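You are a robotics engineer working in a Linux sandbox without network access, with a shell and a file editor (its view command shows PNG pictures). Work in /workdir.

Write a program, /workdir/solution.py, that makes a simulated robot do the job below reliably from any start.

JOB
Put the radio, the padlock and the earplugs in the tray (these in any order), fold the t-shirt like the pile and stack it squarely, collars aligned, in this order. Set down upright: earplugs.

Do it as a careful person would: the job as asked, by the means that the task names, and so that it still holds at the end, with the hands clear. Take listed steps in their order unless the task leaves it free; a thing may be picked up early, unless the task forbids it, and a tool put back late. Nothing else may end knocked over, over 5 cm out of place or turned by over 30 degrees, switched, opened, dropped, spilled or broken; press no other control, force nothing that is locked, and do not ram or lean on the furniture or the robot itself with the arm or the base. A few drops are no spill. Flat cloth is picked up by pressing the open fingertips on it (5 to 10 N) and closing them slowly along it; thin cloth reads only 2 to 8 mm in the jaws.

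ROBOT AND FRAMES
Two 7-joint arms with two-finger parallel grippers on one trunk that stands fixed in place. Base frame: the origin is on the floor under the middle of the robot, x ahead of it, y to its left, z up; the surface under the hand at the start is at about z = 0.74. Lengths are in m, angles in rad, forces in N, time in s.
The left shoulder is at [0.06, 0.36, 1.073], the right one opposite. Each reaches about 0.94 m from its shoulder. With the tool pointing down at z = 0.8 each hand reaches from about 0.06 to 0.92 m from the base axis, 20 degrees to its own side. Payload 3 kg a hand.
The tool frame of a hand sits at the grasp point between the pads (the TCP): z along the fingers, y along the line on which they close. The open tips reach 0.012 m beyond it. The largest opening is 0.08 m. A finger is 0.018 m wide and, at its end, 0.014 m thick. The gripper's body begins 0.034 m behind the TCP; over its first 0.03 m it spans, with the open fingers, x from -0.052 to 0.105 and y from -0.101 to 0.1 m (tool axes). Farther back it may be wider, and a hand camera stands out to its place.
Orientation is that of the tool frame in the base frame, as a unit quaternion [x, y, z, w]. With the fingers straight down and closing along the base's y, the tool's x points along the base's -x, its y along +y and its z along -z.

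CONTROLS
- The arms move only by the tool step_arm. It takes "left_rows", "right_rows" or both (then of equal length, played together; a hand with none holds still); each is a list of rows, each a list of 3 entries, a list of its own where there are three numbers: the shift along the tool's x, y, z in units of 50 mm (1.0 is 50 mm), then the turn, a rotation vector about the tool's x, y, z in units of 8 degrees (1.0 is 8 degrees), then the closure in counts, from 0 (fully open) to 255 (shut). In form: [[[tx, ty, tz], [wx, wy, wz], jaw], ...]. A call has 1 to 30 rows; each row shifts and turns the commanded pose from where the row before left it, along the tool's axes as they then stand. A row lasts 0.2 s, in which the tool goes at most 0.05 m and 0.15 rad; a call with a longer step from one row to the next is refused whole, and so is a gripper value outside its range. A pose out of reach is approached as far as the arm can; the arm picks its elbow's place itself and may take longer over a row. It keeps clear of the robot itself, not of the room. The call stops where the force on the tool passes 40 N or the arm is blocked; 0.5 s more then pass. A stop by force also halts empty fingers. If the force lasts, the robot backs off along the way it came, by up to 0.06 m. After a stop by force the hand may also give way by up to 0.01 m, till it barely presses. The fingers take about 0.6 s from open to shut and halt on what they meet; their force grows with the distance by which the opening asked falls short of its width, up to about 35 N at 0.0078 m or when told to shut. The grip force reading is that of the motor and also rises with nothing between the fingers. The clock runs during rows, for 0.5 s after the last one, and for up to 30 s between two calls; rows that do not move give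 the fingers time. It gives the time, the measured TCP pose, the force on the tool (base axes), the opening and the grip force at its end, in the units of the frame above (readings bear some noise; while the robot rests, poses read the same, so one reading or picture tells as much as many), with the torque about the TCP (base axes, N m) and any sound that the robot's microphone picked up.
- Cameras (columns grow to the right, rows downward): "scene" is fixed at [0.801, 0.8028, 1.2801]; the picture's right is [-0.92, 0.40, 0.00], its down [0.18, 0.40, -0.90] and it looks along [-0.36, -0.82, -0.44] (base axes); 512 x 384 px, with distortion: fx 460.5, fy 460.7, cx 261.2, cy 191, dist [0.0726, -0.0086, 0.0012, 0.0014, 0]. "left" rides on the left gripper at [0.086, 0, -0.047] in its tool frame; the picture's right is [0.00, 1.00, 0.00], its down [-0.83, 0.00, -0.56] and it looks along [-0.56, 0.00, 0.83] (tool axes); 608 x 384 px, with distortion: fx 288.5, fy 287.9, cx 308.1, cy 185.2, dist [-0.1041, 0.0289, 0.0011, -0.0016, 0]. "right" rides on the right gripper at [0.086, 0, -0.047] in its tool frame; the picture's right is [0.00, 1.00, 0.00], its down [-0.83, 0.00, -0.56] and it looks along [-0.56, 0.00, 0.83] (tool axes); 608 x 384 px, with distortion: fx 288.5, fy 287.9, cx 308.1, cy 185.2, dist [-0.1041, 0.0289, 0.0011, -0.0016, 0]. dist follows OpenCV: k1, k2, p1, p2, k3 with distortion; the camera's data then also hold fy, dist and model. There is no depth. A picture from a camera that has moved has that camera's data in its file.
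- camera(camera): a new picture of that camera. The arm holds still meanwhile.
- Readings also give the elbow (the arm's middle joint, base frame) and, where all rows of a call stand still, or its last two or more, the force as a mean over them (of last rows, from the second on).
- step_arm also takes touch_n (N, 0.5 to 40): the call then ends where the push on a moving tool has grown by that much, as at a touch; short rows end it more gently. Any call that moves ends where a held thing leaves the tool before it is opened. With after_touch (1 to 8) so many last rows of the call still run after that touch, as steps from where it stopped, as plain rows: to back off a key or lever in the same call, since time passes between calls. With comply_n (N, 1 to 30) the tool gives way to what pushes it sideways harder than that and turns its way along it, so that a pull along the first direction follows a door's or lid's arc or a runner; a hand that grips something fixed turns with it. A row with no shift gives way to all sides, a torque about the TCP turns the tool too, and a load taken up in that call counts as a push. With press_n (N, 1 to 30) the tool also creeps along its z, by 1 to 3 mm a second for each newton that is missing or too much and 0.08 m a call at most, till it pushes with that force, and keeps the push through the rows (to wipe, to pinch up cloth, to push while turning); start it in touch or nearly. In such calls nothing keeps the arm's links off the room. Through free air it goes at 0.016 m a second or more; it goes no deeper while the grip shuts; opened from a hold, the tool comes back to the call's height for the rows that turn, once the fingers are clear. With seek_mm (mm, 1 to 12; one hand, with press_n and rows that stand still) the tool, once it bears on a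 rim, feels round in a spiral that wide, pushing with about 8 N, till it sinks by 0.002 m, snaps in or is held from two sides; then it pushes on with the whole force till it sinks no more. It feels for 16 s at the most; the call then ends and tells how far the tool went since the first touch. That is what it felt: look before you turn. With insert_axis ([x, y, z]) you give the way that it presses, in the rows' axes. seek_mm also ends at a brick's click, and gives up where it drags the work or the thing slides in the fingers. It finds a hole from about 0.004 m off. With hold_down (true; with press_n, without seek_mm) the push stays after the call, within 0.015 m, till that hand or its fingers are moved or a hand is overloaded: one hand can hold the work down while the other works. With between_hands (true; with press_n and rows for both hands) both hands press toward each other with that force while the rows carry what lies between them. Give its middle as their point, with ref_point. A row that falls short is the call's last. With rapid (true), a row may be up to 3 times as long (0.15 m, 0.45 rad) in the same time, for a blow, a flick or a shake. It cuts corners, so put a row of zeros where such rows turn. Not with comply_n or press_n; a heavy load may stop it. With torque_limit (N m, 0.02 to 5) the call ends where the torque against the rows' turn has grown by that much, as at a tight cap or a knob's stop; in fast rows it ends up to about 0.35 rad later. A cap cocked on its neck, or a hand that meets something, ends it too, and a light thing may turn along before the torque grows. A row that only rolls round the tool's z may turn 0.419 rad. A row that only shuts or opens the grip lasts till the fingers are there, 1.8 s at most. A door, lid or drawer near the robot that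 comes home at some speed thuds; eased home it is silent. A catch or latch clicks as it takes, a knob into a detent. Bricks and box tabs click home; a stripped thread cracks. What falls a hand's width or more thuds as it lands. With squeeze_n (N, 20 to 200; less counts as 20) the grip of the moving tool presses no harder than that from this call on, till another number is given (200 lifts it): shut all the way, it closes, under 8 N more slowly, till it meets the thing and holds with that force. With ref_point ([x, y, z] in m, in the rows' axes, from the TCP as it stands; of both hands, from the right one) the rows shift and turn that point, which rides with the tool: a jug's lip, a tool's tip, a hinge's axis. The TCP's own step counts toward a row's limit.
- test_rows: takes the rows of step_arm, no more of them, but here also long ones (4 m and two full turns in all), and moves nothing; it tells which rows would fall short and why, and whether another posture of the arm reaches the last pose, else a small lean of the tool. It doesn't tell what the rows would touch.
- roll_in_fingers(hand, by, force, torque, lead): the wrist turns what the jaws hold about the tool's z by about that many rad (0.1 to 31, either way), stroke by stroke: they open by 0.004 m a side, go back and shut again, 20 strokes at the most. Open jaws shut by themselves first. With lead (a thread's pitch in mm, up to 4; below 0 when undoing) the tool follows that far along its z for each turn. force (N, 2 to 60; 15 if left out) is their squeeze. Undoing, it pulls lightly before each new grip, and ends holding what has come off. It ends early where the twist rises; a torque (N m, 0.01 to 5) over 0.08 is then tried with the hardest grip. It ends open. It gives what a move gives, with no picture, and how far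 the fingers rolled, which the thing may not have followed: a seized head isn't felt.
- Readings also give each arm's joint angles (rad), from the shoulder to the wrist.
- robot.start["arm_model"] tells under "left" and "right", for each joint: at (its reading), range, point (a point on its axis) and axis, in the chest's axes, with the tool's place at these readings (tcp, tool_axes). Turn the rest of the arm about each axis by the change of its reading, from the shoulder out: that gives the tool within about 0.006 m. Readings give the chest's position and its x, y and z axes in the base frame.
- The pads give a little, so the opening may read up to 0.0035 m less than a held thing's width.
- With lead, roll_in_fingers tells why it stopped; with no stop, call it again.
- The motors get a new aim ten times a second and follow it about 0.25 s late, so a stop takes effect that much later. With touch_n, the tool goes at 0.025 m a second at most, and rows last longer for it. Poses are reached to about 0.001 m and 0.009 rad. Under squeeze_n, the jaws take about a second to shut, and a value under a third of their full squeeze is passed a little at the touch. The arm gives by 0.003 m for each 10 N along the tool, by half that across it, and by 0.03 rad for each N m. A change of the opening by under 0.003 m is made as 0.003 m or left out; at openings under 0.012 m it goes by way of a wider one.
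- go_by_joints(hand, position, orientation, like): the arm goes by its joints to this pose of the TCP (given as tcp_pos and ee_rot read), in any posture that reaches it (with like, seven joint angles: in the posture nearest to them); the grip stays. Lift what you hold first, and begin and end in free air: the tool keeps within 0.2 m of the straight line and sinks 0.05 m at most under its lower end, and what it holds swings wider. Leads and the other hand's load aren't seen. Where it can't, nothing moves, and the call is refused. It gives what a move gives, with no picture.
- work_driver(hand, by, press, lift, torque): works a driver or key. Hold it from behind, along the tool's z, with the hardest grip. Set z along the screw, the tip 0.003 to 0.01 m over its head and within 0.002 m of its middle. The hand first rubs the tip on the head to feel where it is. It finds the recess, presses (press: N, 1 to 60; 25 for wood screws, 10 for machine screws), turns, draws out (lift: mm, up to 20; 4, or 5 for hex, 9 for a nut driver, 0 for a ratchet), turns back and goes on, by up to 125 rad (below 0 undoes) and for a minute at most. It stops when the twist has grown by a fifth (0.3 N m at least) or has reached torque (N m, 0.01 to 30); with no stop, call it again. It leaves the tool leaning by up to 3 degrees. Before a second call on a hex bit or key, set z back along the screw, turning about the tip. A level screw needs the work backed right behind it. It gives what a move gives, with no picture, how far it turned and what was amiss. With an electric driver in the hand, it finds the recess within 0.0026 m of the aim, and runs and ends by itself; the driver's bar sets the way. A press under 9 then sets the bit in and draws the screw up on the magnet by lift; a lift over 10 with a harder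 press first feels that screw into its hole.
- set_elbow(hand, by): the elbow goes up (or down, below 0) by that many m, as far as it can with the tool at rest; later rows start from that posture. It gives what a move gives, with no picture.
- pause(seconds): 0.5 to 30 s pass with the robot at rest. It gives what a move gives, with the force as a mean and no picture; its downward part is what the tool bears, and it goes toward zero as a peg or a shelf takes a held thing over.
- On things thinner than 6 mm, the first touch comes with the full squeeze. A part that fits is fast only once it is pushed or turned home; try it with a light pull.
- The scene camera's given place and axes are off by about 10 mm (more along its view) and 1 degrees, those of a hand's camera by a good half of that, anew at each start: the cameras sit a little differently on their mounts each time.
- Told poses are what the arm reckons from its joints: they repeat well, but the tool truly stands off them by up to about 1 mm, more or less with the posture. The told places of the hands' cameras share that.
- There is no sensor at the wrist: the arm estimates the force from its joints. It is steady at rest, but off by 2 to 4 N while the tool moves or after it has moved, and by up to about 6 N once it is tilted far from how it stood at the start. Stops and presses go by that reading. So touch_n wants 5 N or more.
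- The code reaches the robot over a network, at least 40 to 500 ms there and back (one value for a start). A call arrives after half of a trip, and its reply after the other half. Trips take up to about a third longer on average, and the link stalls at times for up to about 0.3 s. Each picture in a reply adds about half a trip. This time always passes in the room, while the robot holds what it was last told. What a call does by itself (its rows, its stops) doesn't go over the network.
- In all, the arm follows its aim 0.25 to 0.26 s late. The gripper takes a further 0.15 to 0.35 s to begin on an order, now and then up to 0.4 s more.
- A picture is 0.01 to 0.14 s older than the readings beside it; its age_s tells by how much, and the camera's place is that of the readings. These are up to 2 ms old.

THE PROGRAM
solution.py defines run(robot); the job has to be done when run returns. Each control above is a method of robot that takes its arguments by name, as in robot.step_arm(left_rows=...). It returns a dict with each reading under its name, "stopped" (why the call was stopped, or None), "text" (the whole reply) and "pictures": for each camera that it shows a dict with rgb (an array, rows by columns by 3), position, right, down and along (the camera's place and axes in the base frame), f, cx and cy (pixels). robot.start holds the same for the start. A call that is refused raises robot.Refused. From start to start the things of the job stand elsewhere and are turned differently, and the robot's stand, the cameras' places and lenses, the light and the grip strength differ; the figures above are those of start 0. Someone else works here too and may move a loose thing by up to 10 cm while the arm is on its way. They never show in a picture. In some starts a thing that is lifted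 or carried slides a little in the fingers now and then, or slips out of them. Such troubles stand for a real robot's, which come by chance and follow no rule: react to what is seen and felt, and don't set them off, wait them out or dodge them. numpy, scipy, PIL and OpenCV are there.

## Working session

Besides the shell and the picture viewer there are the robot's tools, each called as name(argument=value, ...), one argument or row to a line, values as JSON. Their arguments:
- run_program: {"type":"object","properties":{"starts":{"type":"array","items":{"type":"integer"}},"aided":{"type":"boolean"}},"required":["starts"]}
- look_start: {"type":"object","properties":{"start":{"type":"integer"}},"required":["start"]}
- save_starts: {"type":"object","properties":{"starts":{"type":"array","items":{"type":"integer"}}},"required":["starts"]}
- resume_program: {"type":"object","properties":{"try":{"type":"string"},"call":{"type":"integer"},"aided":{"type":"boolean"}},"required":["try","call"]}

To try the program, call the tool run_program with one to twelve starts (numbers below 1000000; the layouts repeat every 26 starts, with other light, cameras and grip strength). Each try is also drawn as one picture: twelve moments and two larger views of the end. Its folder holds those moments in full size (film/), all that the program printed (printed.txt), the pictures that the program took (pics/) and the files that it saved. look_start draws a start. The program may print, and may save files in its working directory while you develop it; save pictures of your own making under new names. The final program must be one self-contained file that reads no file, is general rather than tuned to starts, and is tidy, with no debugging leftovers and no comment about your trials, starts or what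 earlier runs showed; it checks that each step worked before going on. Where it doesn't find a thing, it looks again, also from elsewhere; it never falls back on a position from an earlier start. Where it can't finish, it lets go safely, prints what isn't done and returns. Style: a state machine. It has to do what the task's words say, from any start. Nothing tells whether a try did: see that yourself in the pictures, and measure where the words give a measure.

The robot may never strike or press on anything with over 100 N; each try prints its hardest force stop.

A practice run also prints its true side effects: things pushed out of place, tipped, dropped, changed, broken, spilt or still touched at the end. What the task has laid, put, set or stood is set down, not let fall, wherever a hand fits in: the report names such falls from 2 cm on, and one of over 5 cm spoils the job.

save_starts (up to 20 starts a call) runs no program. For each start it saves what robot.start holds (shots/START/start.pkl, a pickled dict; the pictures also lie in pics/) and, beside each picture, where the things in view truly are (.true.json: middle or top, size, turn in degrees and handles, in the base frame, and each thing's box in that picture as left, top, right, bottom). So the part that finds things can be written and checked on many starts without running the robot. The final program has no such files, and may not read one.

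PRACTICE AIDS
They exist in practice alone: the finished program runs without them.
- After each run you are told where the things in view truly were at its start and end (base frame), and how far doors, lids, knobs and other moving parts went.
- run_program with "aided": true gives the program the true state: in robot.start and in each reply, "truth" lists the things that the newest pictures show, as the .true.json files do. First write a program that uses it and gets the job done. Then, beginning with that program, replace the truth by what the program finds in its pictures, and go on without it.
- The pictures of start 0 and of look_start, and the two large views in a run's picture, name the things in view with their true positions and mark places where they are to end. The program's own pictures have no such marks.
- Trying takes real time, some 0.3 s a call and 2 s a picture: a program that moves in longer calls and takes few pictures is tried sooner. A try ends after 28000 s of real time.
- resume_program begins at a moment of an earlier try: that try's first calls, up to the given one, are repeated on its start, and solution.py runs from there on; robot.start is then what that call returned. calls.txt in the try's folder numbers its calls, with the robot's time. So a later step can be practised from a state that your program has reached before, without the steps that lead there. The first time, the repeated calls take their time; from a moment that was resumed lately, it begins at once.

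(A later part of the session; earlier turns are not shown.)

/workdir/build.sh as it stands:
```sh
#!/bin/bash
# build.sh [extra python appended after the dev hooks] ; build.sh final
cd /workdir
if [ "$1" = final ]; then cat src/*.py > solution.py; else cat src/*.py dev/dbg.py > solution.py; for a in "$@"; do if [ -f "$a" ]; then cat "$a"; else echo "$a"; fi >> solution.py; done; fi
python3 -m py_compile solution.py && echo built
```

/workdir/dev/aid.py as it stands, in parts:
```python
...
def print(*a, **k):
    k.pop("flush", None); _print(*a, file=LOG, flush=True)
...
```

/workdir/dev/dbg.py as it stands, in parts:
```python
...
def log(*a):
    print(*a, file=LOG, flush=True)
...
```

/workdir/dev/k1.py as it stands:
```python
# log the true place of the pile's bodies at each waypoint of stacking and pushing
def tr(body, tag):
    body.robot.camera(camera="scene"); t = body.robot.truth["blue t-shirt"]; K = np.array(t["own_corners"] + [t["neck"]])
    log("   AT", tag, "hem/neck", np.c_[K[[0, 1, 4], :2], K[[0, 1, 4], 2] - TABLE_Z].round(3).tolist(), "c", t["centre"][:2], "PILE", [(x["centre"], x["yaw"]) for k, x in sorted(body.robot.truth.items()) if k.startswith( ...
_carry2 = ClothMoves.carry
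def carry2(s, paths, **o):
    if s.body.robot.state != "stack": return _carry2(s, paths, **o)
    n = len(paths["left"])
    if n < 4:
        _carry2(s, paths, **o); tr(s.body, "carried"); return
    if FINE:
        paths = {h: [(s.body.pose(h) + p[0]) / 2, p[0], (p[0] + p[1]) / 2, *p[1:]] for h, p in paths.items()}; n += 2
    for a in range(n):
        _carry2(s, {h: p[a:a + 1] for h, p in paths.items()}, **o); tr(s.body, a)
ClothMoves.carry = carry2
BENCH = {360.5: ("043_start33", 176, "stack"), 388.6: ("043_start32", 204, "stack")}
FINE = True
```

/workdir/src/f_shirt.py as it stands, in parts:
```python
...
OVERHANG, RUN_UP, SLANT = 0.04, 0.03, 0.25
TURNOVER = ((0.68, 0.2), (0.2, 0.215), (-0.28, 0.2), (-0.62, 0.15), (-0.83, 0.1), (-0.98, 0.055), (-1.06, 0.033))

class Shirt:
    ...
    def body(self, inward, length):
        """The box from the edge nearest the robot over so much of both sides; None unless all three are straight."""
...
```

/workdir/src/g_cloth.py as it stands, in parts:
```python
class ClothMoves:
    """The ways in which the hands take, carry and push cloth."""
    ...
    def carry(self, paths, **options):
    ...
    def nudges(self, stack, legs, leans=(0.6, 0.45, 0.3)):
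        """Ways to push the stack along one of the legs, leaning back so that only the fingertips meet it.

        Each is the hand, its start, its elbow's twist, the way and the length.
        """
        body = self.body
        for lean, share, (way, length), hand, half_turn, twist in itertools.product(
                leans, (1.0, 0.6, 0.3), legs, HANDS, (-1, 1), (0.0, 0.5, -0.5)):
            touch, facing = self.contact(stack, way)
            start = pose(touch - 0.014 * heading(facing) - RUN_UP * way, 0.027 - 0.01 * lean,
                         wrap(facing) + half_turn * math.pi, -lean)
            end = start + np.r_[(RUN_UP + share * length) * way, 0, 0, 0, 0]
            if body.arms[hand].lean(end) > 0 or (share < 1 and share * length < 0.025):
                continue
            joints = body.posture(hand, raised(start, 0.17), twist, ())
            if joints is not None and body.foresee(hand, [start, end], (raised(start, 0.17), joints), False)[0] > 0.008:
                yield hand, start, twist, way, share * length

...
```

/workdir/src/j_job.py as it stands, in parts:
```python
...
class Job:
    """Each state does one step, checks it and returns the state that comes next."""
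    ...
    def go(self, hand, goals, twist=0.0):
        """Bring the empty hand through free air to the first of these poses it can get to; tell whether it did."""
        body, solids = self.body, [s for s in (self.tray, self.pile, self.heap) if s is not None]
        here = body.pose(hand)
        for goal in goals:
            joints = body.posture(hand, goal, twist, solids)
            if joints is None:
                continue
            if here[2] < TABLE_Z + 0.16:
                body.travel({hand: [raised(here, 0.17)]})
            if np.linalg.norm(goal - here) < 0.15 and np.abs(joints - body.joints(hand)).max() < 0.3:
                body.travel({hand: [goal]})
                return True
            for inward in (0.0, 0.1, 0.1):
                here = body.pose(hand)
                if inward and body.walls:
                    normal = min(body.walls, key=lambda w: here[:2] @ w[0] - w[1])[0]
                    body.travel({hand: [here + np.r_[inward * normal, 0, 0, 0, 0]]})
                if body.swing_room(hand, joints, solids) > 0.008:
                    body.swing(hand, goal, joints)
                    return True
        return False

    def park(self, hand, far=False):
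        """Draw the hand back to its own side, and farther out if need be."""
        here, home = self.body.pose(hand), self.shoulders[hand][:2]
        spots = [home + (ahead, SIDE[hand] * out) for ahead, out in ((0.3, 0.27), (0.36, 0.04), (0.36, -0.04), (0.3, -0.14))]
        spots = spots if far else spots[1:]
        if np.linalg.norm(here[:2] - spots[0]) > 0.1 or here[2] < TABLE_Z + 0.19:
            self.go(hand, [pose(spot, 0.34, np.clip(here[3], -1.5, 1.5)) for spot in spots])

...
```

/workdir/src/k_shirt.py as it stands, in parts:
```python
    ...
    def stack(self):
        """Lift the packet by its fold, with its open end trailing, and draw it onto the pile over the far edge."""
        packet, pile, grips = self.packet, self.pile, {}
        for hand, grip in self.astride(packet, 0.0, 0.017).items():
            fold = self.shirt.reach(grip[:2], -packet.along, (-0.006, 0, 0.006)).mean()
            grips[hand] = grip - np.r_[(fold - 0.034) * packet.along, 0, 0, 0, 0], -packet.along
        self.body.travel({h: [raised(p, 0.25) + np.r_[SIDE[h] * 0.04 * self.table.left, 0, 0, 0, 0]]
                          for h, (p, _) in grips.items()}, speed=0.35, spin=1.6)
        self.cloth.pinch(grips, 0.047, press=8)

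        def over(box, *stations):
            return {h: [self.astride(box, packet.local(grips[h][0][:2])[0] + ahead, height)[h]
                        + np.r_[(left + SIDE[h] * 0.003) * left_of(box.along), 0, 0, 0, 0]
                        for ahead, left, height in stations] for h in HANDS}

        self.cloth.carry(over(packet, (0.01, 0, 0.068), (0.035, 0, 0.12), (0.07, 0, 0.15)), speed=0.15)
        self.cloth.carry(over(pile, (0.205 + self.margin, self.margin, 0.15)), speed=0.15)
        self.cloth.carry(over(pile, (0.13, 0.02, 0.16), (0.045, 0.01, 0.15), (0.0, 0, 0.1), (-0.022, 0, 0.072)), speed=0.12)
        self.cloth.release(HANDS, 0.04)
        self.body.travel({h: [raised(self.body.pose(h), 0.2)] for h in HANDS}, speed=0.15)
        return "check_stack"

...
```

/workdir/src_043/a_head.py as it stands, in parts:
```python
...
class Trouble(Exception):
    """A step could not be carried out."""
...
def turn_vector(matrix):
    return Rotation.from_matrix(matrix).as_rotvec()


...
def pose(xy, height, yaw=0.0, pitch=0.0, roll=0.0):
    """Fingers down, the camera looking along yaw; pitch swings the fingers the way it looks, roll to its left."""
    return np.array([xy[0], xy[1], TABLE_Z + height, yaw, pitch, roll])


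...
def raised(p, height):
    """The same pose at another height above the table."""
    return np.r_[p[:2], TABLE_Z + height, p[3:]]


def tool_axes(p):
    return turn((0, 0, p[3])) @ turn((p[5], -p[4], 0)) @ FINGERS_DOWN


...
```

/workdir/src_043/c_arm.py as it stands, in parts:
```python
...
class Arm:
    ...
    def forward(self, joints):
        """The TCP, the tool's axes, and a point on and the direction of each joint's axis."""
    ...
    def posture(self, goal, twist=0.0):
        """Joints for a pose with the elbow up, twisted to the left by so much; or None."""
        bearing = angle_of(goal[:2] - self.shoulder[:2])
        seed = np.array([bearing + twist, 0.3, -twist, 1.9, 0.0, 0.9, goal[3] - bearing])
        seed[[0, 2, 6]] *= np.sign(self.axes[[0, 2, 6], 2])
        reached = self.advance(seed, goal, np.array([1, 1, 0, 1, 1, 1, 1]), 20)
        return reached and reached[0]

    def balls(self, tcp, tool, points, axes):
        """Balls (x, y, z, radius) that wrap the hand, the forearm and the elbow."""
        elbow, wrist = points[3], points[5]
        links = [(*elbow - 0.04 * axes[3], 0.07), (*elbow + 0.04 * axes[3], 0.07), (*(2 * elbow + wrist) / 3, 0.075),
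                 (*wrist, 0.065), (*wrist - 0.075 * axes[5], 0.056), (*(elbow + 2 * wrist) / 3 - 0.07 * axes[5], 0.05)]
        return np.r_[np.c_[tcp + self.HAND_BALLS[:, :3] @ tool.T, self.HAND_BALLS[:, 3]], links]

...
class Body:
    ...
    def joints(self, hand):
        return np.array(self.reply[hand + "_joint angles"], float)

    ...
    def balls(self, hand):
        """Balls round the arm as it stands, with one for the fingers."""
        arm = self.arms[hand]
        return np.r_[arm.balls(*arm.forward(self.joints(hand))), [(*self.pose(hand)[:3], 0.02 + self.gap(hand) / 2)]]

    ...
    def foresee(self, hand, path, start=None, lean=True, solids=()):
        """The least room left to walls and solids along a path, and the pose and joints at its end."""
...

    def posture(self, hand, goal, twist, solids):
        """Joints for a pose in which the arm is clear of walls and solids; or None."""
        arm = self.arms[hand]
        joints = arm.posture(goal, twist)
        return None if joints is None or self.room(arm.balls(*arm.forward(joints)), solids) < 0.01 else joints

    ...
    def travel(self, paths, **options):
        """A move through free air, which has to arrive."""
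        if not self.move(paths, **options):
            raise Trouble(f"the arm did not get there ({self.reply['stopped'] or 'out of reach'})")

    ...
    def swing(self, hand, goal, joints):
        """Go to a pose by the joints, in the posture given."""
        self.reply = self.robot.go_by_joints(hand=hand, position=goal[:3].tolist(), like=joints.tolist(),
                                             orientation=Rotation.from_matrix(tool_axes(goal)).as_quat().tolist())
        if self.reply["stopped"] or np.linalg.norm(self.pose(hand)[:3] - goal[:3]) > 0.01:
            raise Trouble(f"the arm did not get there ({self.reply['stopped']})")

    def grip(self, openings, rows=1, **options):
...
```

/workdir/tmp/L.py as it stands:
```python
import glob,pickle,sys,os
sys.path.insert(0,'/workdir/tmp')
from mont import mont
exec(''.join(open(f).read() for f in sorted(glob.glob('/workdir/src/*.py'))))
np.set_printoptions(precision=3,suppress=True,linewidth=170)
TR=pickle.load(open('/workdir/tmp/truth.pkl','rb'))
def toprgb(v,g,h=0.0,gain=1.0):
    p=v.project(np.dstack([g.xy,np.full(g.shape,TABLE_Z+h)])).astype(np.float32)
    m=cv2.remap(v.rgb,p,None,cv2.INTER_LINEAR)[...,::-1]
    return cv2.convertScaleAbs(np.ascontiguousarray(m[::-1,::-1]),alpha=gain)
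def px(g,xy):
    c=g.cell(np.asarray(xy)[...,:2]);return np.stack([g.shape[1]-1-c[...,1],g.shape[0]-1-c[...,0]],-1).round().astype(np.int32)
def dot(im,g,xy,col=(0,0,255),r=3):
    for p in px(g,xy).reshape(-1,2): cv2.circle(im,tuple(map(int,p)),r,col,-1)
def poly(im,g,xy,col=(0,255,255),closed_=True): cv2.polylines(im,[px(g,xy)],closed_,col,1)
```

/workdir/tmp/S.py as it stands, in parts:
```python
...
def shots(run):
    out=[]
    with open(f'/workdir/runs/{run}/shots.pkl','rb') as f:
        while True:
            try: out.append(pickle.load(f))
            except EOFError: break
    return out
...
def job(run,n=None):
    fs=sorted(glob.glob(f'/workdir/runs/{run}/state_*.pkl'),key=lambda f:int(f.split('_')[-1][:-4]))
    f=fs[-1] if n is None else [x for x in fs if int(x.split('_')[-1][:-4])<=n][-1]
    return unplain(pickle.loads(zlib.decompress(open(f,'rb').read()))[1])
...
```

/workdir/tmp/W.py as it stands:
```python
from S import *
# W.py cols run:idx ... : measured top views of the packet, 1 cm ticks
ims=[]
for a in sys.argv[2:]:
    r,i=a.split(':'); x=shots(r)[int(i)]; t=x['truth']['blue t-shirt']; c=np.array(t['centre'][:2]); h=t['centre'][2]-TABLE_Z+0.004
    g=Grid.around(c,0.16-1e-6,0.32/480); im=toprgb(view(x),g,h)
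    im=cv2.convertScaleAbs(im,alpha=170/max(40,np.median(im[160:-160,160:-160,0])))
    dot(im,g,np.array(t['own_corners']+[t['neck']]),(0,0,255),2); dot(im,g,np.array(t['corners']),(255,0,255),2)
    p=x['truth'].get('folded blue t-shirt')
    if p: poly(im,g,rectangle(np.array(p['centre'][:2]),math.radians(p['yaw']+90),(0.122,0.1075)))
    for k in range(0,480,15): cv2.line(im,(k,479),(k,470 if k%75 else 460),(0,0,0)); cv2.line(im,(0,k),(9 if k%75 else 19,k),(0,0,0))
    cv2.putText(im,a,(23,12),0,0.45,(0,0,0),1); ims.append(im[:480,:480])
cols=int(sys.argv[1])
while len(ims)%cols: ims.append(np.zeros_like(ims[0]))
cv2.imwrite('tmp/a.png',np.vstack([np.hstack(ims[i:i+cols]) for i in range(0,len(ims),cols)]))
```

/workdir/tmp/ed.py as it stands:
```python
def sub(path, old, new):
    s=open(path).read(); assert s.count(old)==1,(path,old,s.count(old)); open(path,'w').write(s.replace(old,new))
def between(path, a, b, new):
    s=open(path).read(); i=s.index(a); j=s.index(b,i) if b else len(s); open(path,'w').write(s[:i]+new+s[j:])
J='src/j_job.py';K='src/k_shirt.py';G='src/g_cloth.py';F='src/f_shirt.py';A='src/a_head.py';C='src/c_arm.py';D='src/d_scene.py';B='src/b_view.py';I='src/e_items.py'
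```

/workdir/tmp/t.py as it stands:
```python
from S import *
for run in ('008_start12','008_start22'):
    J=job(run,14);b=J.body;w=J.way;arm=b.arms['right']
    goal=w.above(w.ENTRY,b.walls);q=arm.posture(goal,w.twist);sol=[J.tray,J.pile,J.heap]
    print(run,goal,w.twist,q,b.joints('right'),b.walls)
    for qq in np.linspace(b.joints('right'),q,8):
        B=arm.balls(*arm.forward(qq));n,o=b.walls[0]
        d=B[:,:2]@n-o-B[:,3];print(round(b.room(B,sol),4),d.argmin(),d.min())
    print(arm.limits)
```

```bash
cd /workdir && export PYTHONPATH=$PYTHONPATH:tmp && cat > tmp/p2.py <<'EOF'
from S import *
np.set_printoptions(precision=3,suppress=True)
j=job('044_start33',203); j.cloth=ClothMoves(j.body)
legs=j.legs(j.pile,j.stopover,0.025); print(legs, j.home.centre)
for hand,start,twist,way,length in itertools.islice(j.cloth.nudges(j.pile,legs),12):
    q=j.body.posture(hand,raised(start,0.17),twist,()); arm=j.body.arms[hand]
    B=arm.balls(*arm.forward(q)); d=np.linalg.norm(B[:,:3]-j.shoulders['left'],axis=1)-B[:,3]
    print(hand,start,twist,way,round(length,3),q,d.min())
print(j.body.pose('right'),j.body.joints('right'))
EOF
python3 tmp/p2.py; tail -5 runs/044_start33/calls.txt
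```

```text
198 390.6 s step_arm
199 393.4 s go_by_joints
200 395.6 s go_by_joints
201 395.9 s camera
202 398.7 s go_by_jointsTraceback (most recent call last):
  File "/workdir/tmp/p2.py", line 4, in <module>
    legs=j.legs(j.pile,j.stopover,0.025); print(legs, j.home.centre)
  File "<string>", line 2022, in legs
AttributeError: 'NoneType' object has no attribute 'centre'
```

View /workdir/runs/044_start33/film.png

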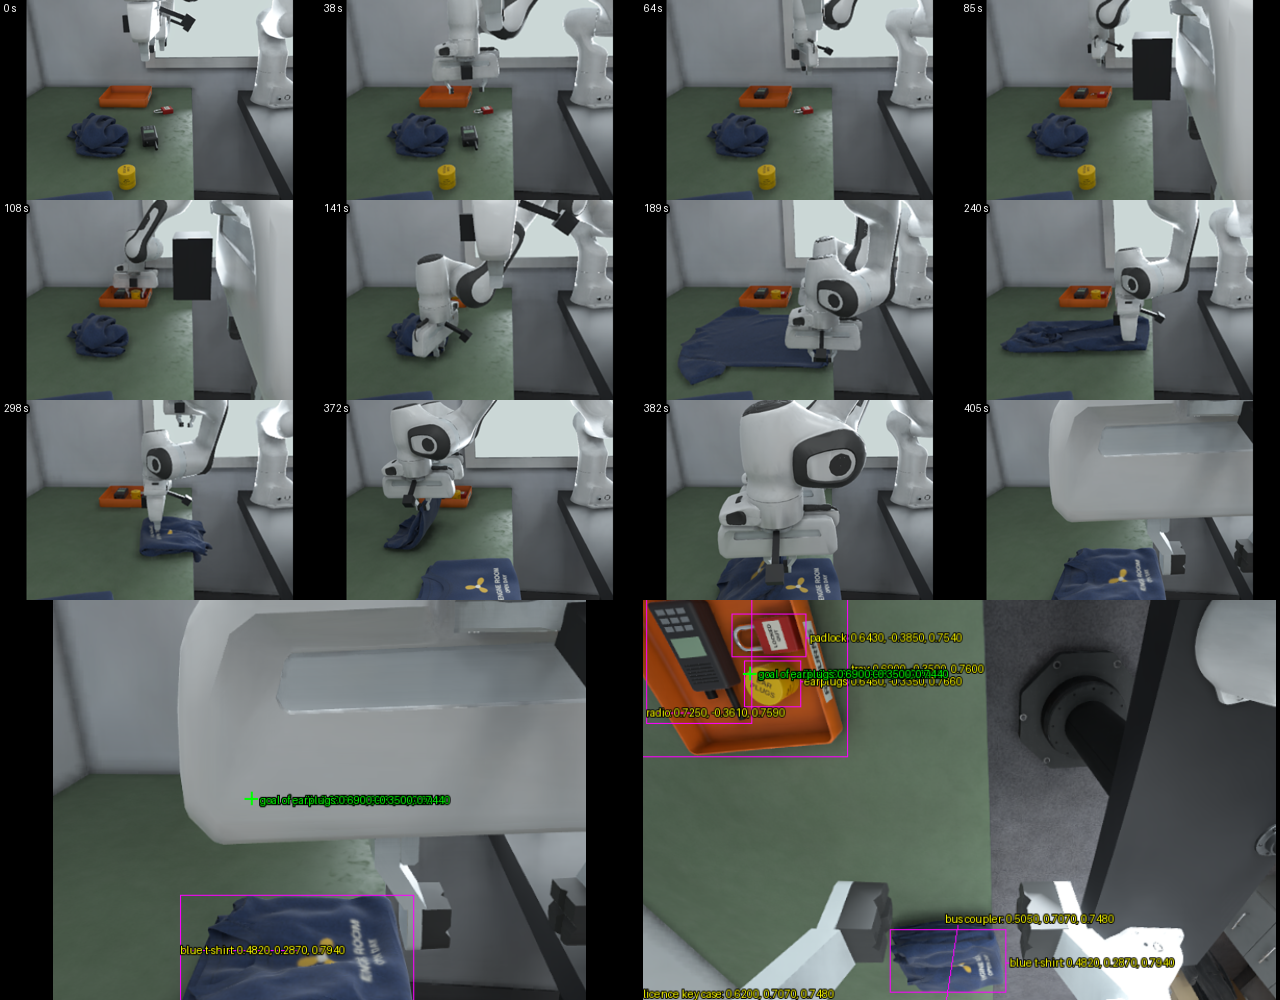

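```bash
cd /workdir && export PYTHONPATH=$PYTHONPATH:tmp && sed -i 's/j.stopover,0.025/j.home,0.014/' tmp/p2.py && python3 tmp/p2.py
```

```text
[(array([0.954, 0.3  ]), np.float64(0.15351785230829723)), (array([0.194, 0.981]), np.float64(0.09967742236333339))] [0.652 0.431]
right [ 0.325  0.24   0.761  3.189 -0.6    0.   ] 0.0 [0.954 0.3  ] 0.154 [ 1.243  0.47   0.     1.912 -0.899  0.736 -1.266] 0.1315663704352935
right [ 0.325  0.24   0.761  3.189 -0.6    0.   ] 0.5 [0.954 0.3  ] 0.154 [ 1.698  0.52  -0.5    1.945 -0.591  0.601 -1.437] 0.13170485775571977
right [ 0.325  0.24   0.761  3.189 -0.6    0.   ] -0.5 [0.954 0.3  ] 0.154 [ 0.805  0.53   0.5    1.887 -1.139  0.897 -1.162] 0.13160690190289392
left [ 0.46   0.136  0.761 -1.509 -0.6    0.   ] 0.0 [0.194 0.981] 0.1 [ 0.667  0.208  0.     2.239 -0.476  1.167 -0.546] 0.25167466267288374
left [ 0.46   0.136  0.761 -1.509 -0.6    0.   ] 0.5 [0.194 0.981] 0.1 [ 0.179  0.238  0.5    2.229 -0.577  1.217 -0.47 ] 0.25297607886681217
left [ 0.46   0.136  0.761 -1.509 -0.6    0.   ] -0.5 [0.194 0.981] 0.1 [ 1.158  0.234 -0.5    2.248 -0.37   1.126 -0.627] 0.25053818440486114
right [ 0.46   0.136  0.761 -1.509 -0.6    0.   ] 0.0 [0.194 0.981] 0.1 [0.877 0.383 0.    2.081 1.098 0.449 1.427] 0.3966653813496948
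right [ 0.46   0.136  0.761 -1.509 -0.6    0.   ] 0.5 [0.194 0.981] 0.1 [ 1.335  0.436 -0.5    2.059  1.299  0.603  1.342] 0.39518150315921724
right [ 0.46   0.136  0.761 -1.509 -0.6    0.   ] -0.5 [0.194 0.981] 0.1 [0.402 0.424 0.5   2.117 0.811 0.311 1.592] 0.39662930371576277
right [ 0.325  0.24   0.761  3.189 -0.6    0.   ] 0.0 [0.954 0.3  ] 0.092 [ 1.243  0.47   0.     1.912 -0.899  0.736 -1.266] 0.1315663704352935
right [ 0.325  0.24   0.761  3.189 -0.6    0.   ] 0.5 [0.954 0.3  ] 0.092 [ 1.698  0.52  -0.5    1.945 -0.591  0.601 -1.437] 0.13170485775571977
right [ 0.325  0.24   0.761  3.189 -0.6    0.   ] -0.5 [0.954 0.3  ] 0.092 [ 0.805  0.53   0.5    1.887 -1.139  0.897 -1.162] 0.13160690190289392
[ 0.42  -0.32   1.079  1.504 -0.006  0.003] [ 0.127 -0.586 -0.014  2.615 -0.012  1.115 -1.382]
```

```bash
cd /workdir && cat > dev/k2.py <<'EOF'
ClothMoves.carry = _carry2
def probe(s):
    body = s.body
    s.park("left", far=True)
    def ask(hand, goal):
        axes = body.axes(hand); here = body.pose(hand)
        steps = np.linspace(here, goal, 6)[1:]
        rows = []; place = here[:3]
        for p in steps:
            rows.append([(axes.T @ (p[:3] - place) / 0.05).tolist(), (turn_vector(axes.T @ tool_axes(p)) / math.radians(8)).tolist(), 0]); place, axes = p[:3], tool_axes(p)
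        return body.robot.r.test_rows(**{hand + "_rows": rows})["text"]
    for y in (0.16, 0.24, 0.32):
        for x in (0.28, 0.325, 0.38):
            for h in (0.021, 0.17):
                log("ASK right", x, y, h, ask("right", pose((x, y), h, 3.19, -0.6))[:400].replace("\n", " "))
    for goal in (pose((0.4, 0.1), 0.25, 3.19, -0.6), pose((0.325, 0.24), 0.17, 3.19, -0.6)):
        try:
            s.go("right", [goal]); log("GO ok", goal)
        except Exception as e: log("GO", goal, repr(e))
    try:
        body.travel({"right": [pose((0.325, 0.24), 0.17, 3.19, -0.6)]}); log("rows ok")
        body.travel({"right": [pose((0.325, 0.24), 0.1, 3.19, -0.6)]}); log("rows ok")
    except Exception as e: log("ROWS", repr(e), body.reply["text"][:600])
    s.park("right")
    for y in (0.24, 0.32, 0.4):
        for x in (0.28, 0.325, 0.38, 0.44):
            log("ASK left", x, y, ask("left", pose((x, y), 0.021, -3.0, -0.6))[:400].replace("\n", " "))
    return "finish"
Job.return_pile = probe
EOF
./build.sh dev/t.py dev/k1.py dev/k2.py
```

```text
built
```

resume_program(
  try="043_start33",
  call=176,
  aided=true,
)

```text
start 33: the program ran to its end; ended at 406 s after 47 calls; force stops 0; side effects: shirt pile was pushed out of place; picture: runs/045_start33/film.png
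truly, at the start (base frame, m): radio middle [0.529, 0.037, 0.755], turned 14.0 degrees; shirt tray top [0.69, -0.35, 0.744], turned -90.0 degrees; padlock middle [0.51, -0.205, 0.75], turned -68.0 degrees; earplugs middle [0.557, 0.245, 0.762], turned 102.0 degrees; blue t-shirt middle [0.701, 0.033, 0.77], its own corners (two of the hem, then the upper outer ends) [[0.62, 0.04, 0.742], [0.694, 0.003, 0.744], [0.703, -0.053, 0.741], [0.631, 0.112, 0.741]], the middle of its top edge [0.802, 0.026, 0.749], 18% lying open; tray middle [0.69, -0.35, 0.76], turned -90.0 degrees; folded blue t-shirt middle [0.657, 0.434, 0.771], turned -75.0 degrees; folded blue t-shirt middle [0.667, 0.447, 0.75], turned -78.0 degrees
truly, at the end (base frame, m): radio middle [0.725, -0.361, 0.759], turned -1.0 degrees; shirt tray top [0.69, -0.35, 0.744], turned -90.0 degrees; padlock middle [0.643, -0.385, 0.754], turned -90.0 degrees; earplugs middle [0.645, -0.335, 0.766], turned 146.0 degrees; blue t-shirt middle [0.483, 0.291, 0.794], its own corners (two of the hem, then the upper outer ends) [[0.593, 0.333, 0.79], [0.568, 0.291, 0.788], [0.504, 0.242, 0.796], [0.44, 0.39, 0.795]], the middle of its top edge [0.6, 0.312, 0.789], 28% lying open; bus coupler middle [0.505, 0.707, 0.748], turned -2.0 degrees; tray middle [0.69, -0.35, 0.76], turned -90.0 degrees; licence key case middle [0.62, 0.707, 0.748], turned 3.0 degrees
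Done.
```

```bash
cd /workdir; cut -c1-460 runs/045_start33/log.txt | head -90
```

```text
STATE stack after #176 cpu 0.4
  #177 [363.4|4] step n=4 {'rapid': True} l:[0.589 0.11  0.99 ] g80.1 F[-2.  0. -0.] r:[ 0.593 -0.125  0.991] g80.1 F[-0.  2.  0.] 
  #178 [365.5|6] step n=3 {'rapid': True} l:[0.566 0.072 0.8  ] g46.9 F[-2. -0. -0.] r:[ 0.568 -0.084  0.8  ] g46.9 F[ 0.  0. -0.] 
  #179 [366.6|13] step n=2  l:[0.565 0.072 0.763] g46.9 F[-2.  0.  3.] r:[ 0.57  -0.084  0.763] g46.9 F[1. 2. 4.] 
  #180 [370.2|51] step n=11 {'press_n': 8} l:[0.59  0.072 0.76 ] g7.7 F[-3.  1.  8.] r:[ 0.593 -0.084  0.762] g7.7 F[-2.  1.  9.] 
  #181 [372.4|71] step n=6  l:[0.658 0.076 0.886] g7.3 F[-1.  0. -1.] r:[ 0.662 -0.086  0.886] g6.6 F[-0.  1. -0.] 
  #182 [375.9|99] step n=12  l:[0.627 0.405 0.889] g7.3 F[-1. -1. -1.] r:[0.646 0.245 0.89 ] g6.6 F[0. 2. 0.] 
  #183 [379.4|131] step n=14  l:[0.382 0.356 0.813] g7.3 F[ 0. -0. -0.] r:[0.404 0.195 0.811] g6.3 F[2. 1. 1.] 
  #184 [380.8|143] step n=3  l:[0.382 0.356 0.817] g40.3 F[-1.  0.  0.] r:[0.404 0.195 0.815] g39.5 F[ 0.  0. -2.] 
  #185 [382.6|151] step n=5  l:[0.381 0.356 0.939] g40.3 F[ 0.  0. -1.] r:[0.403 0.195 0.94 ] g39.5 F[1. 1. 1.] 
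STATE check_stack after #185 cpu 0.6
  #186 [385.3|153] go_b n= {'hand': 'right'} l:[0.381 0.356 0.94 ] g40.3 F[-1.  1. -1.] r:[ 0.42 -0.32  1.08] g39.5 F[2. 1. 0.] 
  #187 [387.4|155] go_b n= {'hand': 'left'} l:[0.494 0.31  1.12 ] g40.3 F[-1. -1.  0.] r:[ 0.42 -0.32  1.08] g39.5 F[1. 3. 2.] 
  #188 look left shot 0
   SHIRT -> return_pile [[0.593, 0.333, 0.05], [0.568, 0.291, 0.048], [0.504, 0.242, 0.056], [0.44, 0.39, 0.055], [0.6, 0.312, 0.049]] open 0.28 top 0.822 c [0.483, 0.291] PILE [([0.494, 0.287], -81.0), ([0.504, 0.297], -84.0)]
   area 0.0476 sheet (array([ 0.582, -0.005]), array([0.477, 0.352]), 0.011) packet (array([ 0.672, -0.004]), array([0.23 , 0.208]), np.float64(0.019)) pile (array([0.485, 0.292]), array([0.243, 0.21 ]), np.float64(0.107)) goal (array([0.495, 0.288]), array([0.233, 0.2  ]), np.float64(0.118)) True
STATE return_pile after #188 cpu 0.8
  #189 [390.6|160] go_b n= {'hand': 'left'} l:[0.36 0.63 1.08] g40.3 F[-2. -1. -0.] r:[ 0.42 -0.32  1.08] g39.5 F[ 1.  2. -0.] 
ASK right 0.28 0.16 0.021 every row is in reach
ASK right 0.28 0.16 0.17 every row is in reach
ASK right 0.325 0.16 0.021 every row is in reach
ASK right 0.325 0.16 0.17 every row is in reach
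ASK right 0.38 0.16 0.021 every row is in reach
ASK right 0.38 0.16 0.17 every row is in reach
ASK right 0.28 0.24 0.021 every row is in reach
ASK right 0.28 0.24 0.17 right hand would fall short: row 5 (row 5: the arm would meet the other arm; short by 0.049 m and 0.14 rad; no clear posture reaches the last pose from here; it does with the tool turned by [0.209, 0.017, 0.14] rad about the base axes)
ASK right 0.325 0.24 0.021 every row is in reach
ASK right 0.325 0.24 0.17 right hand would fall short: row 5 (row 5: the arm would meet the other arm; short by 0.015 m and 0.052 rad; no clear posture reaches the last pose from here; it does with the tool turned by [0.209, 0.017, 0.14] rad about the base axes)
ASK right 0.38 0.24 0.021 every row is in reach
ASK right 0.38 0.24 0.17 every row is in reach
ASK right 0.28 0.32 0.021 right hand would fall short: row 5 (row 5: the arm would meet the other arm; short by 0.121 m and 0.297 rad; no clear posture reaches the last pose from here; it does with the tool turned by [0.209, 0.017, 0.14] rad about the base axes)
ASK right 0.28 0.32 0.17 right hand would fall short: row 5 (row 5: the arm would meet the other arm; short by 0.111 m and 0.297 rad; no clear posture reaches the last pose from here; it does with the tool turned by [0.436, 0.017, 0.297] rad about the base axes)
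ASK right 0.325 0.32 0.021 every row is in reach
ASK right 0.325 0.32 0.17 right hand would fall short: row 5 (row 5: the arm would meet the other arm; short by 0.063 m and 0.175 rad; no clear posture reaches the last pose from here; it does with the tool turned by [-0.017, 0.262, 0.0] rad about the base axes)
ASK right 0.38 0.32 0.021 every row is in reach
ASK right 0.38 0.32 0.17 every row is in reach
  #190 [397.8|177] go_b n= {'hand': 'right'} l:[0.36 0.63 1.08] g40.3 F[-0.  0. -1.] r:[0.4  0.1  0.99] g39.5 F[2. 1. 2.] 
GO ok [ 0.4   0.1   0.99  3.19 -0.6   0.  ]
GO [ 0.325  0.24   0.91   3.19  -0.6    0.   ] Refused('it found no way there; nothing moved')
  #192 [399.8|181] step n=5  r:[0.33  0.231 0.915] g39.5 F[1. 3. 1.] 
ROWS Trouble('the arm did not get there (out of reach)') clock: 399.8
left_tcp_pos: [0.36, 0.6298, 1.0798]
left_ee_rot: [0.663, 0.748, 0.0, -0.002]
left_contact_force: [-0.7, 1.0, -0.6]
left_moment: [-0.2, -0.04, 0.05]
left_finger_gap: 0.0403
left_grip_force: 0.1
left_joint angles: [-0.689, -0.449, -0.038, 2.506, -0.023, 1.082, -2.162]
left_elbow: [0.0091, 0.3231, 1.393]
right_tcp_pos: [0.3296, 0.2309, 0.9148]
right_ee_rot: [0.955, 0.022, 0.295, -0.007]
right_contact_force: [1.3, 2.9, 1.2]
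right_moment: [-0.1, 0.09, 0.0]
right_finger_gap: 0.0395
right_grip_force: 0.1
right_joint angles: [1.121, 0.447, 0.12, 1.937, -0.96, 0.761, -1.243]
right_elbow: 
  #193 [402.5|185] go_b n= {'hand': 'right'} l:[0.36 0.63 1.08] g40.3 F[-1. -0. -1.] r:[ 0.419 -0.32   1.08 ] g39.5 F[2. 2. 0.] 
ASK left 0.28 0.24 left hand would fall short: row 3, 4, 5 (row 3: joint 2, 4 at its end (1 is at the shoulder); short by 0.092 m and 0.297 rad; another posture of the arm reaches the last pose)
ASK left 0.325 0.24 left hand would fall short: row 3, 4, 5 (row 3: joint 2, 4 at its end (1 is at the shoulder); short by 0.065 m and 0.209 rad; another posture of the arm reaches the last pose)
ASK left 0.38 0.24 every row is in reach
ASK left 0.44 0.24 every row is in reach
ASK left 0.28 0.32 left hand would fall short: row 3, 4, 5 (row 3: joint 2, 4 at its end (1 is at the shoulder); short by 0.071 m and 0.262 rad; no clear posture reaches the last pose from here; it does with the tool turned by [0.209, 0.035, 0.157] rad about the base axes)
ASK left 0.325 0.32 left hand would fall short: row 3, 4, 5 (row 3: joint 4 at its end (1 is at the shoulder); short by 0.047 m and 0.175 rad; another posture of the arm reaches the last pose)
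ASK left 0.38 0.32 every row is in reach
ASK left 0.44 0.32 every row is in reach
ASK left 0.28 0.4 left hand would fall short: row 3, 4, 5 (row 3: the arm would meet the robot's body; short by 0.061 m and 0.262 rad; no clear posture reaches the last pose from here; it does with the tool turned by [-0.209, -0.035, -0.157] rad about the base axes)
ASK left 0.325 0.4 left hand would fall short: row 3, 4, 5 (row 3: joint 4, 7 at its end (1 is at the shoulder); short by 0.014 m and 0.052 rad; no clear posture reaches the last pose from here; it does with the tool turned by [0.209, 0.035, 0.157] rad about the base axes)
ASK left 0.38 0.4 every row is in reach
ASK left 0.44 0.4 every row is in reach
   SHIRT -> finish [[0.593, 0.333, 0.05], [0.568, 0.291, 0.048], [0.504, 0.242, 0.056], [0.44, 0.39, 0.055], [0.6, 0.312, 0.049]] open 0.28 top 0.822 c [0.483, 0.291] PILE [([0.494, 0.287], -81.0), ([0.504, 0.297], -84.0)]
   area 0.0476 sheet (array([ 0.582, -0.005]), array([0.477, 0.352]), 0.011) packet (array([ 0.672, -0.004]), array([0.23 , 0.208]), np.float64(0.019)) pile (array([0.485, 0.292]), array([0.243, 0.21 ]), np.float64(0.107)) goal (array([0.495, 0.288]), array([0.233, 0.2  ]), np.float64(0.118)) True
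```

```bash
cd /workdir && export PYTHONPATH=$PYTHONPATH:tmp && cat tmp/E.py; python3 - <<'EOF'
from S import *
for r in ('045_start33','043_start30','043_start31','043_start32','043_start33','043_start39'):
    S=shots(r); x=[x for x in S if x['state']=='check_stack'][0]
    print(r)
    for k,t in x['truth'].items():
        if 'shirt' in k and 'tray' not in k: print('  ',k,{a:b for a,b in t.items() if a not in ('name','box')})
EOF
```

```text
# E.py batch : for each run the packet before stacking, the stack after landing and the last look
import sys,subprocess,glob,os
from S import shots
args=[]
for d in sorted(glob.glob(f'runs/{sys.argv[1]}_start*')):
    r=os.path.basename(d)
    if len(sys.argv)>2 and r.split('start')[1] not in sys.argv[2].split(','): continue
    S=shots(r); st=[x['state'] for x in S]
    if 'check_stack' not in st: continue
    i=st.index('check_stack'); first=st.index('line_up')+1
    args+= [f'{r}:{first}',f'{r}:{i-1}',f'{r}:{i}',f'{r}:{len(S)-1}']
subprocess.run(['python3','tmp/W.py','4']+args)
045_start33
   blue t-shirt {'centre': [0.483, 0.291, 0.794], 'corners': [[0.369, 0.378, 0.794], [0.397, 0.17, 0.791], [0.616, 0.216, 0.786], [0.604, 0.397, 0.785]], 'top_z': 0.822, 'own_corners': [[0.593, 0.333, 0.79], [0.568, 0.291, 0.788], [0.504, 0.242, 0.796], [0.44, 0.39, 0.795]], 'lies_open': 0.28, 'neck': [0.6, 0.312, 0.789]}
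   folded blue t-shirt {'centre': [0.494, 0.287, 0.771], 'size': [0.215, 0.244, 0.021], 'yaw': -81.0, 'tilt': 0, 'foot_top_z': [0.761, 0.781]}
   folded blue t-shirt low {'centre': [0.504, 0.297, 0.75], 'size': [0.215, 0.244, 0.021], 'yaw': -84.0, 'tilt': 0, 'foot_top_z': [0.738, 0.762]}
043_start30
   blue t-shirt {'centre': [0.513, 0.204, 0.794], 'corners': [[0.391, 0.279, 0.802], [0.439, 0.074, 0.802], [0.646, 0.135, 0.784], [0.613, 0.325, 0.783]], 'top_z': 0.816, 'own_corners': [[0.598, 0.262, 0.796], [0.61, 0.2, 0.791], [0.564, 0.154, 0.795], [0.511, 0.253, 0.793]], 'lies_open': 0.28, 'neck': [0.63, 0.239, 0.788]}
   folded blue t-shirt {'centre': [0.532, 0.204, 0.771], 'size': [0.215, 0.244, 0.021], 'yaw': -71.0, 'tilt': 0, 'foot_top_z': [0.761, 0.781]}
   folded blue t-shirt low {'centre': [0.54, 0.216, 0.75], 'size': [0.215, 0.244, 0.021], 'yaw': -74.0, 'tilt': 0, 'foot_top_z': [0.738, 0.762]}
043_start31
   blue t-shirt {'centre': [0.47, 0.278, 0.794], 'corners': [[0.356, 0.37, 0.8], [0.387, 0.156, 0.794], [0.605, 0.21, 0.785], [0.586, 0.392, 0.786]], 'top_z': 0.815, 'own_corners': [[0.582, 0.326, 0.792], [0.556, 0.277, 0.793], [0.483, 0.232, 0.794], [0.454, 0.336, 0.797]], 'lies_open': 0.28, 'neck': [0.583, 0.292, 0.789]}
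   folded blue t-shirt {'centre': [0.491, 0.276, 0.771], 'size': [0.215, 0.244, 0.021], 'yaw': -82.0, 'tilt': 0, 'foot_top_z': [0.761, 0.781]}
   folded blue t-shirt low {'centre': [0.501, 0.285, 0.75], 'size': [0.215, 0.244, 0.021], 'yaw': -84.0, 'tilt': 0, 'foot_top_z': [0.738, 0.762]}
043_start32
   blue t-shirt {'centre': [0.483, 0.254, 0.794], 'corners': [[0.348, 0.311, 0.801], [0.429, 0.115, 0.792], [0.619, 0.208, 0.806], [0.566, 0.383, 0.778]], 'top_z': 0.817, 'own_corners': [[0.577, 0.334, 0.782], [0.557, 0.279, 0.793], [0.503, 0.216, 0.795], [0.427, 0.303, 0.798]], 'lies_open': 0.27, 'neck': [0.593, 0.304, 0.785]}
   folded blue t-shirt {'centre': [0.474, 0.246, 0.771], 'size': [0.215, 0.244, 0.021], 'yaw': -69.0, 'tilt': 0, 'foot_top_z': [0.761, 0.781]}
   folded blue t-shirt low {'centre': [0.504, 0.26, 0.75], 'size': [0.215, 0.244, 0.021], 'yaw': -69.0, 'tilt': 0, 'foot_top_z': [0.738, 0.762]}
043_start33
   blue t-shirt {'centre': [0.481, 0.286, 0.794], 'corners': [[0.369, 0.376, 0.794], [0.391, 0.165, 0.79], [0.591, 0.192, 0.797], [0.603, 0.388, 0.771]], 'top_z': 0.819, 'own_corners': [[0.591, 0.327, 0.785], [0.563, 0.282, 0.796], [0.506, 0.241, 0.795], [0.442, 0.387, 0.799]], 'lies_open': 0.28, 'neck': [0.597, 0.301, 0.786]}
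   folded blue t-shirt {'centre': [0.466, 0.289, 0.771], 'size': [0.215, 0.244, 0.021], 'yaw': -84.0, 'tilt': 0, 'foot_top_z': [0.761, 0.781]}
   folded blue t-shirt low {'centre': [0.503, 0.297, 0.75], 'size': [0.215, 0.244, 0.021], 'yaw': -84.0, 'tilt': 0, 'foot_top_z': [0.738, 0.762]}
043_start39
   blue t-shirt {'centre': [0.505, 0.321, 0.794], 'corners': [[0.394, 0.416, 0.793], [0.407, 0.212, 0.803], [0.635, 0.241, 0.789], [0.633, 0.43, 0.787]], 'top_z': 0.819, 'own_corners': [[0.632, 0.378, 0.786], [0.59, 0.318, 0.797], [0.484, 0.2, 0.792], [0.493, 0.365, 0.797]], 'lies_open': 0.28, 'neck': [0.621, 0.329, 0.787]}
   folded blue t-shirt {'centre': [0.516, 0.324, 0.771], 'size': [0.215, 0.244, 0.021], 'yaw': -84.0, 'tilt': 0, 'foot_top_z': [0.761, 0.781]}
   folded blue t-shirt low {'centre': [0.529, 0.332, 0.75], 'size': [0.215, 0.244, 0.021], 'yaw': -86.0, 'tilt': 0, 'foot_top_z': [0.738, 0.762]}
```

```bash
cd /workdir && export PYTHONPATH=$PYTHONPATH:tmp && cat > tmp/e1.py <<'EOF'
from ed import *
sub(G,"""            if joints is not None and body.foresee(hand, [start, end], (raised(start, 0.17), joints), False)[0] > 0.008:
""","""            if (joints is not None and body.shoulder_room(hand, joints) > 0.155
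                    and body.foresee(hand, [start, end], (raised(start, 0.17), joints), False)[0] > 0.008):
""")
sub(C,"""    def posture(self, hand, goal, twist, solids):""",'''    def shoulder_room(self, hand, joints):
        """How near an arm with these joints comes to the middle of a shoulder."""
        balls = self.arms[hand].balls(*self.arms[hand].forward(joints))
        return min((np.linalg.norm(balls[:, :3] - arm.shoulder, axis=1) - balls[:, 3]).min() for arm in self.arms.values())

    def posture(self, hand, goal, twist, solids):''')
sub(C,'''        """Go to a pose by the joints, in the posture given."""
        self.reply = self.robot.go_by_joints(hand=hand, position=goal[:3].tolist(), like=joints.tolist(),
                                             orientation=Rotation.from_matrix(tool_axes(goal)).as_quat().tolist())
        if self.reply["stopped"] or np.linalg.norm(self.pose(hand)[:3] - goal[:3]) > 0.01:
            raise Trouble(f"the arm did not get there ({self.reply['stopped']})")
''','''        """Go to a pose by the joints, in the posture given; tell whether the robot had a way there."""
        try:
            self.reply = self.robot.go_by_joints(hand=hand, position=goal[:3].tolist(), like=joints.tolist(),
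                                                 orientation=Rotation.from_matrix(tool_axes(goal)).as_quat().tolist())
        except self.robot.Refused:
            return False
        if self.reply["stopped"] or np.linalg.norm(self.pose(hand)[:3] - goal[:3]) > 0.01:
            raise Trouble(f"the arm did not get there ({self.reply['stopped']})")
        return True
''')
sub(J,"""                    body.swing(hand, goal, joints)
                    return True
""","""                    if body.swing(hand, goal, joints):
                        return True
                    break
""")
sub(K,"""        self.cloth.carry(over(pile, (0.13, 0.02, 0.16), (0.045, 0.01, 0.15), (0.0, 0, 0.1), (-0.022, 0, 0.072)), speed=0.12)
""","""        self.cloth.carry(over(pile, *LAYING), speed=0.1)
""")
sub(F,"TURNOVER = ","LAYING = ((0.13, 0.02, 0.178), (0.054, 0.008, 0.188), (0.02, 0, 0.15), (-0.006, 0, 0.1), (-0.02, 0, 0.072))\nTURNOVER = ")
EOF
python3 tmp/e1.py; ./build.sh dev/t.py && python3 tmp/p1.py; sed -i 's/^FINE = True/FINE = False/' dev/k1.py; ./build.sh dev/t.py dev/k1.py
```

```text
built
0 pulls 1 berth [0.561 0.208] len 0.19 dir 220 | 0.9s r 32d 0.17 p0.60 t0.0; l 94d 0.03 p0.60 t0.0; l 4d 0.06 p0.60 t0.0; err [-0.     0.007]
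1 pulls 0 berth [0.604 0.282] len 0.04 dir 200 | 0.1s r 6d 0.04 p0.60 t0.0; err [ 0.001 -0.009]
2 pulls 0 berth [0.574 0.356] len 0.14 dir 220 | 0.3s l -2d 0.05 p0.60 t0.0; l 60d 0.11 p0.60 t0.0; err [0. 0.]
3 pulls 0 berth [0.531 0.278] len 0.16 dir 240 | 0.3s r 26d 0.09 p0.60 t0.0; l 88d 0.10 p0.60 t0.0; err [0. 0.]
4 pulls 2 berth [0.552 0.2  ] len 0.23 dir 255 | 1.1s l 40d 0.12 p0.60 t0.0; l 102d 0.15 p0.60 t0.0; l 12d 0.13 p0.30 t0.5; err [-0.002  0.012]
5 pulls 0 berth [0.526 0.258] len 0.31 dir 240 | 0.5s r 30d 0.19 p0.60 t0.0; l 92d 0.17 p0.60 t0.0; err [0. 0.]
6 pulls 1 berth [0.515 0.242] len 0.25 dir 220 | 0.9s r 39d 0.15 p0.60 t0.0; l 39d 0.10 p0.60 t0.0; l 11d 0.06 p0.60 t0.0; err [-0.001  0.006]
7 pulls 0 berth [0.51  0.285] len 0.2 dir 225 | 0.4s r 29d 0.16 p0.60 t0.0; l 91d 0.06 p0.60 t0.0; err [0. 0.]
8 pulls 0 berth [0.626 0.197] len 0.23 dir 240 | 0.3s l 14d 0.07 p0.60 t0.0; l 76d 0.19 p0.60 t0.0; err [-0.  0.]
9 pulls 0 berth [0.633 0.209] len 0.04 dir 190 | 0.2s l 10d 0.04 p0.60 t0.0; err [0. 0.]
10 pulls 0 berth [0.513 0.398] len 0.12 dir 215 | 0.2s l 63d 0.08 p0.60 t0.0; l 1d 0.06 p0.60 t0.0; err [0. 0.]
11 pulls 1 berth [0.524 0.308] len 0.18 dir 205 | 0.8s r 21d 0.11 p0.60 t0.0; l 21d 0.07 p0.60 t0.0; l 12d 0.06 p0.60 t0.0; err [0. 0.]
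12 pulls 0 berth [0.537 0.316] len 0.16 dir 250 | 0.9s r 16d 0.03 p0.60 t0.0; l 78d 0.15 p0.60 t0.0; err [0. 0.]
13 pulls 0 berth [0.517 0.316] len 0.16 dir 250 | 0.2s r 21d 0.04 p0.60 t0.0; l 83d 0.14 p0.60 t0.0; err [0. 0.]
15 pulls 1 berth [0.577 0.249] len 0.24 dir 240 | 0.7s r 20d 0.10 p0.60 t0.0; l 82d 0.17 p0.60 t0.0; l 9d 0.06 p0.45 t0.5; err [0. 0.]
17 pulls 0 berth [0.5  0.35] len 0.12 dir 255 | 0.8s l 78d 0.12 p0.60 t0.0; err [-0.006  0.001]
18 pulls 1 berth [0.67  0.228] len 0.12 dir 230 | 0.7s l 54d 0.12 p0.60 t0.0; l -8d 0.07 p0.60 t0.0; err [-0.    -0.001]
margin 0.008
margin -0.004
19 pulls 5 berth [0.603 0.212] len 0.27 dir 260 | 1.3s l 28d 0.05 p0.60 t0.0; l 90d 0.24 p0.60 t0.0; l 11d 0.20 p0.30 t0.0; err [0. 0.]
20 pulls 0 berth [0.6   0.268] len 0.05 dir 230 | 0.1s l 72d 0.05 p0.60 t0.0; l -18d 0.02 p0.45 t0.5; err [0. 0.]
24 pulls 0 berth [0.577 0.326] len 0.14 dir 215 | 0.4s l 66d 0.08 p0.60 t0.0; l 4d 0.08 p0.60 t0.0; err [0. 0.]
25 pulls 0 berth [0.519 0.279] len 0.03 dir 245 | 0.0s l 89d 0.03 p0.60 t0.0; err [-0.012  0.   ]
built
```

resume_program(
  try="043_start33",
  call=176,
  aided=true,
)

```text
start 33: the program ran to its end; ended at 408 s after 31 calls; force stops 1, the hardest at 40 N; side effects: shirt pile was pushed out of place; picture: runs/046_start33/film.png
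truly, at the start (base frame, m): radio middle [0.529, 0.037, 0.755], turned 14.0 degrees; shirt tray top [0.69, -0.35, 0.744], turned -90.0 degrees; padlock middle [0.51, -0.205, 0.75], turned -68.0 degrees; earplugs middle [0.557, 0.245, 0.762], turned 102.0 degrees; blue t-shirt middle [0.701, 0.033, 0.77], its own corners (two of the hem, then the upper outer ends) [[0.62, 0.04, 0.742], [0.694, 0.003, 0.744], [0.703, -0.053, 0.741], [0.631, 0.112, 0.741]], the middle of its top edge [0.802, 0.026, 0.749], 18% lying open; tray middle [0.69, -0.35, 0.76], turned -90.0 degrees; folded blue t-shirt middle [0.657, 0.434, 0.771], turned -75.0 degrees; folded blue t-shirt middle [0.667, 0.447, 0.75], turned -78.0 degrees
truly, at the end (base frame, m): radio middle [0.725, -0.361, 0.759], turned -1.0 degrees; shirt tray top [0.69, -0.35, 0.744], turned -90.0 degrees; padlock middle [0.643, -0.385, 0.754], turned -90.0 degrees; earplugs middle [0.645, -0.335, 0.766], turned 146.0 degrees; blue t-shirt middle [0.488, 0.352, 0.793], its own corners (two of the hem, then the upper outer ends) [[0.592, 0.401, 0.775], [0.574, 0.358, 0.789], [0.515, 0.308, 0.797], [0.441, 0.452, 0.798]], the middle of its top edge [0.599, 0.373, 0.777], 28% lying open; folded blue t-shirt middle [0.457, 0.345, 0.771], turned -85.0 degrees; folded blue t-shirt middle [0.507, 0.348, 0.75], turned -82.0 degrees; tray middle [0.69, -0.35, 0.76], turned -90.0 degrees
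return_pile: no hand gets behind the pile
return_pile: no hand gets behind the pile
return_pile: no hand gets behind the pile
return_pile: no hand gets behind the pile
return_pile: no hand gets behind the pile
return_pile: no hand gets behind the pile
return_pile: no hand gets behind the pile
return_pile: no hand gets behind the pile
return_pile: no hand gets behind the pile
return_pile: no hand gets behind the pile
return_pile: no hand gets behind the pile
return_pile: no hand gets behind the pile
return_pile: no hand gets behind the pile
return_pile: no hand gets behind the pile
return_pile: no hand gets behind the pile
Not done: the t-shirt not folded and stacked
```

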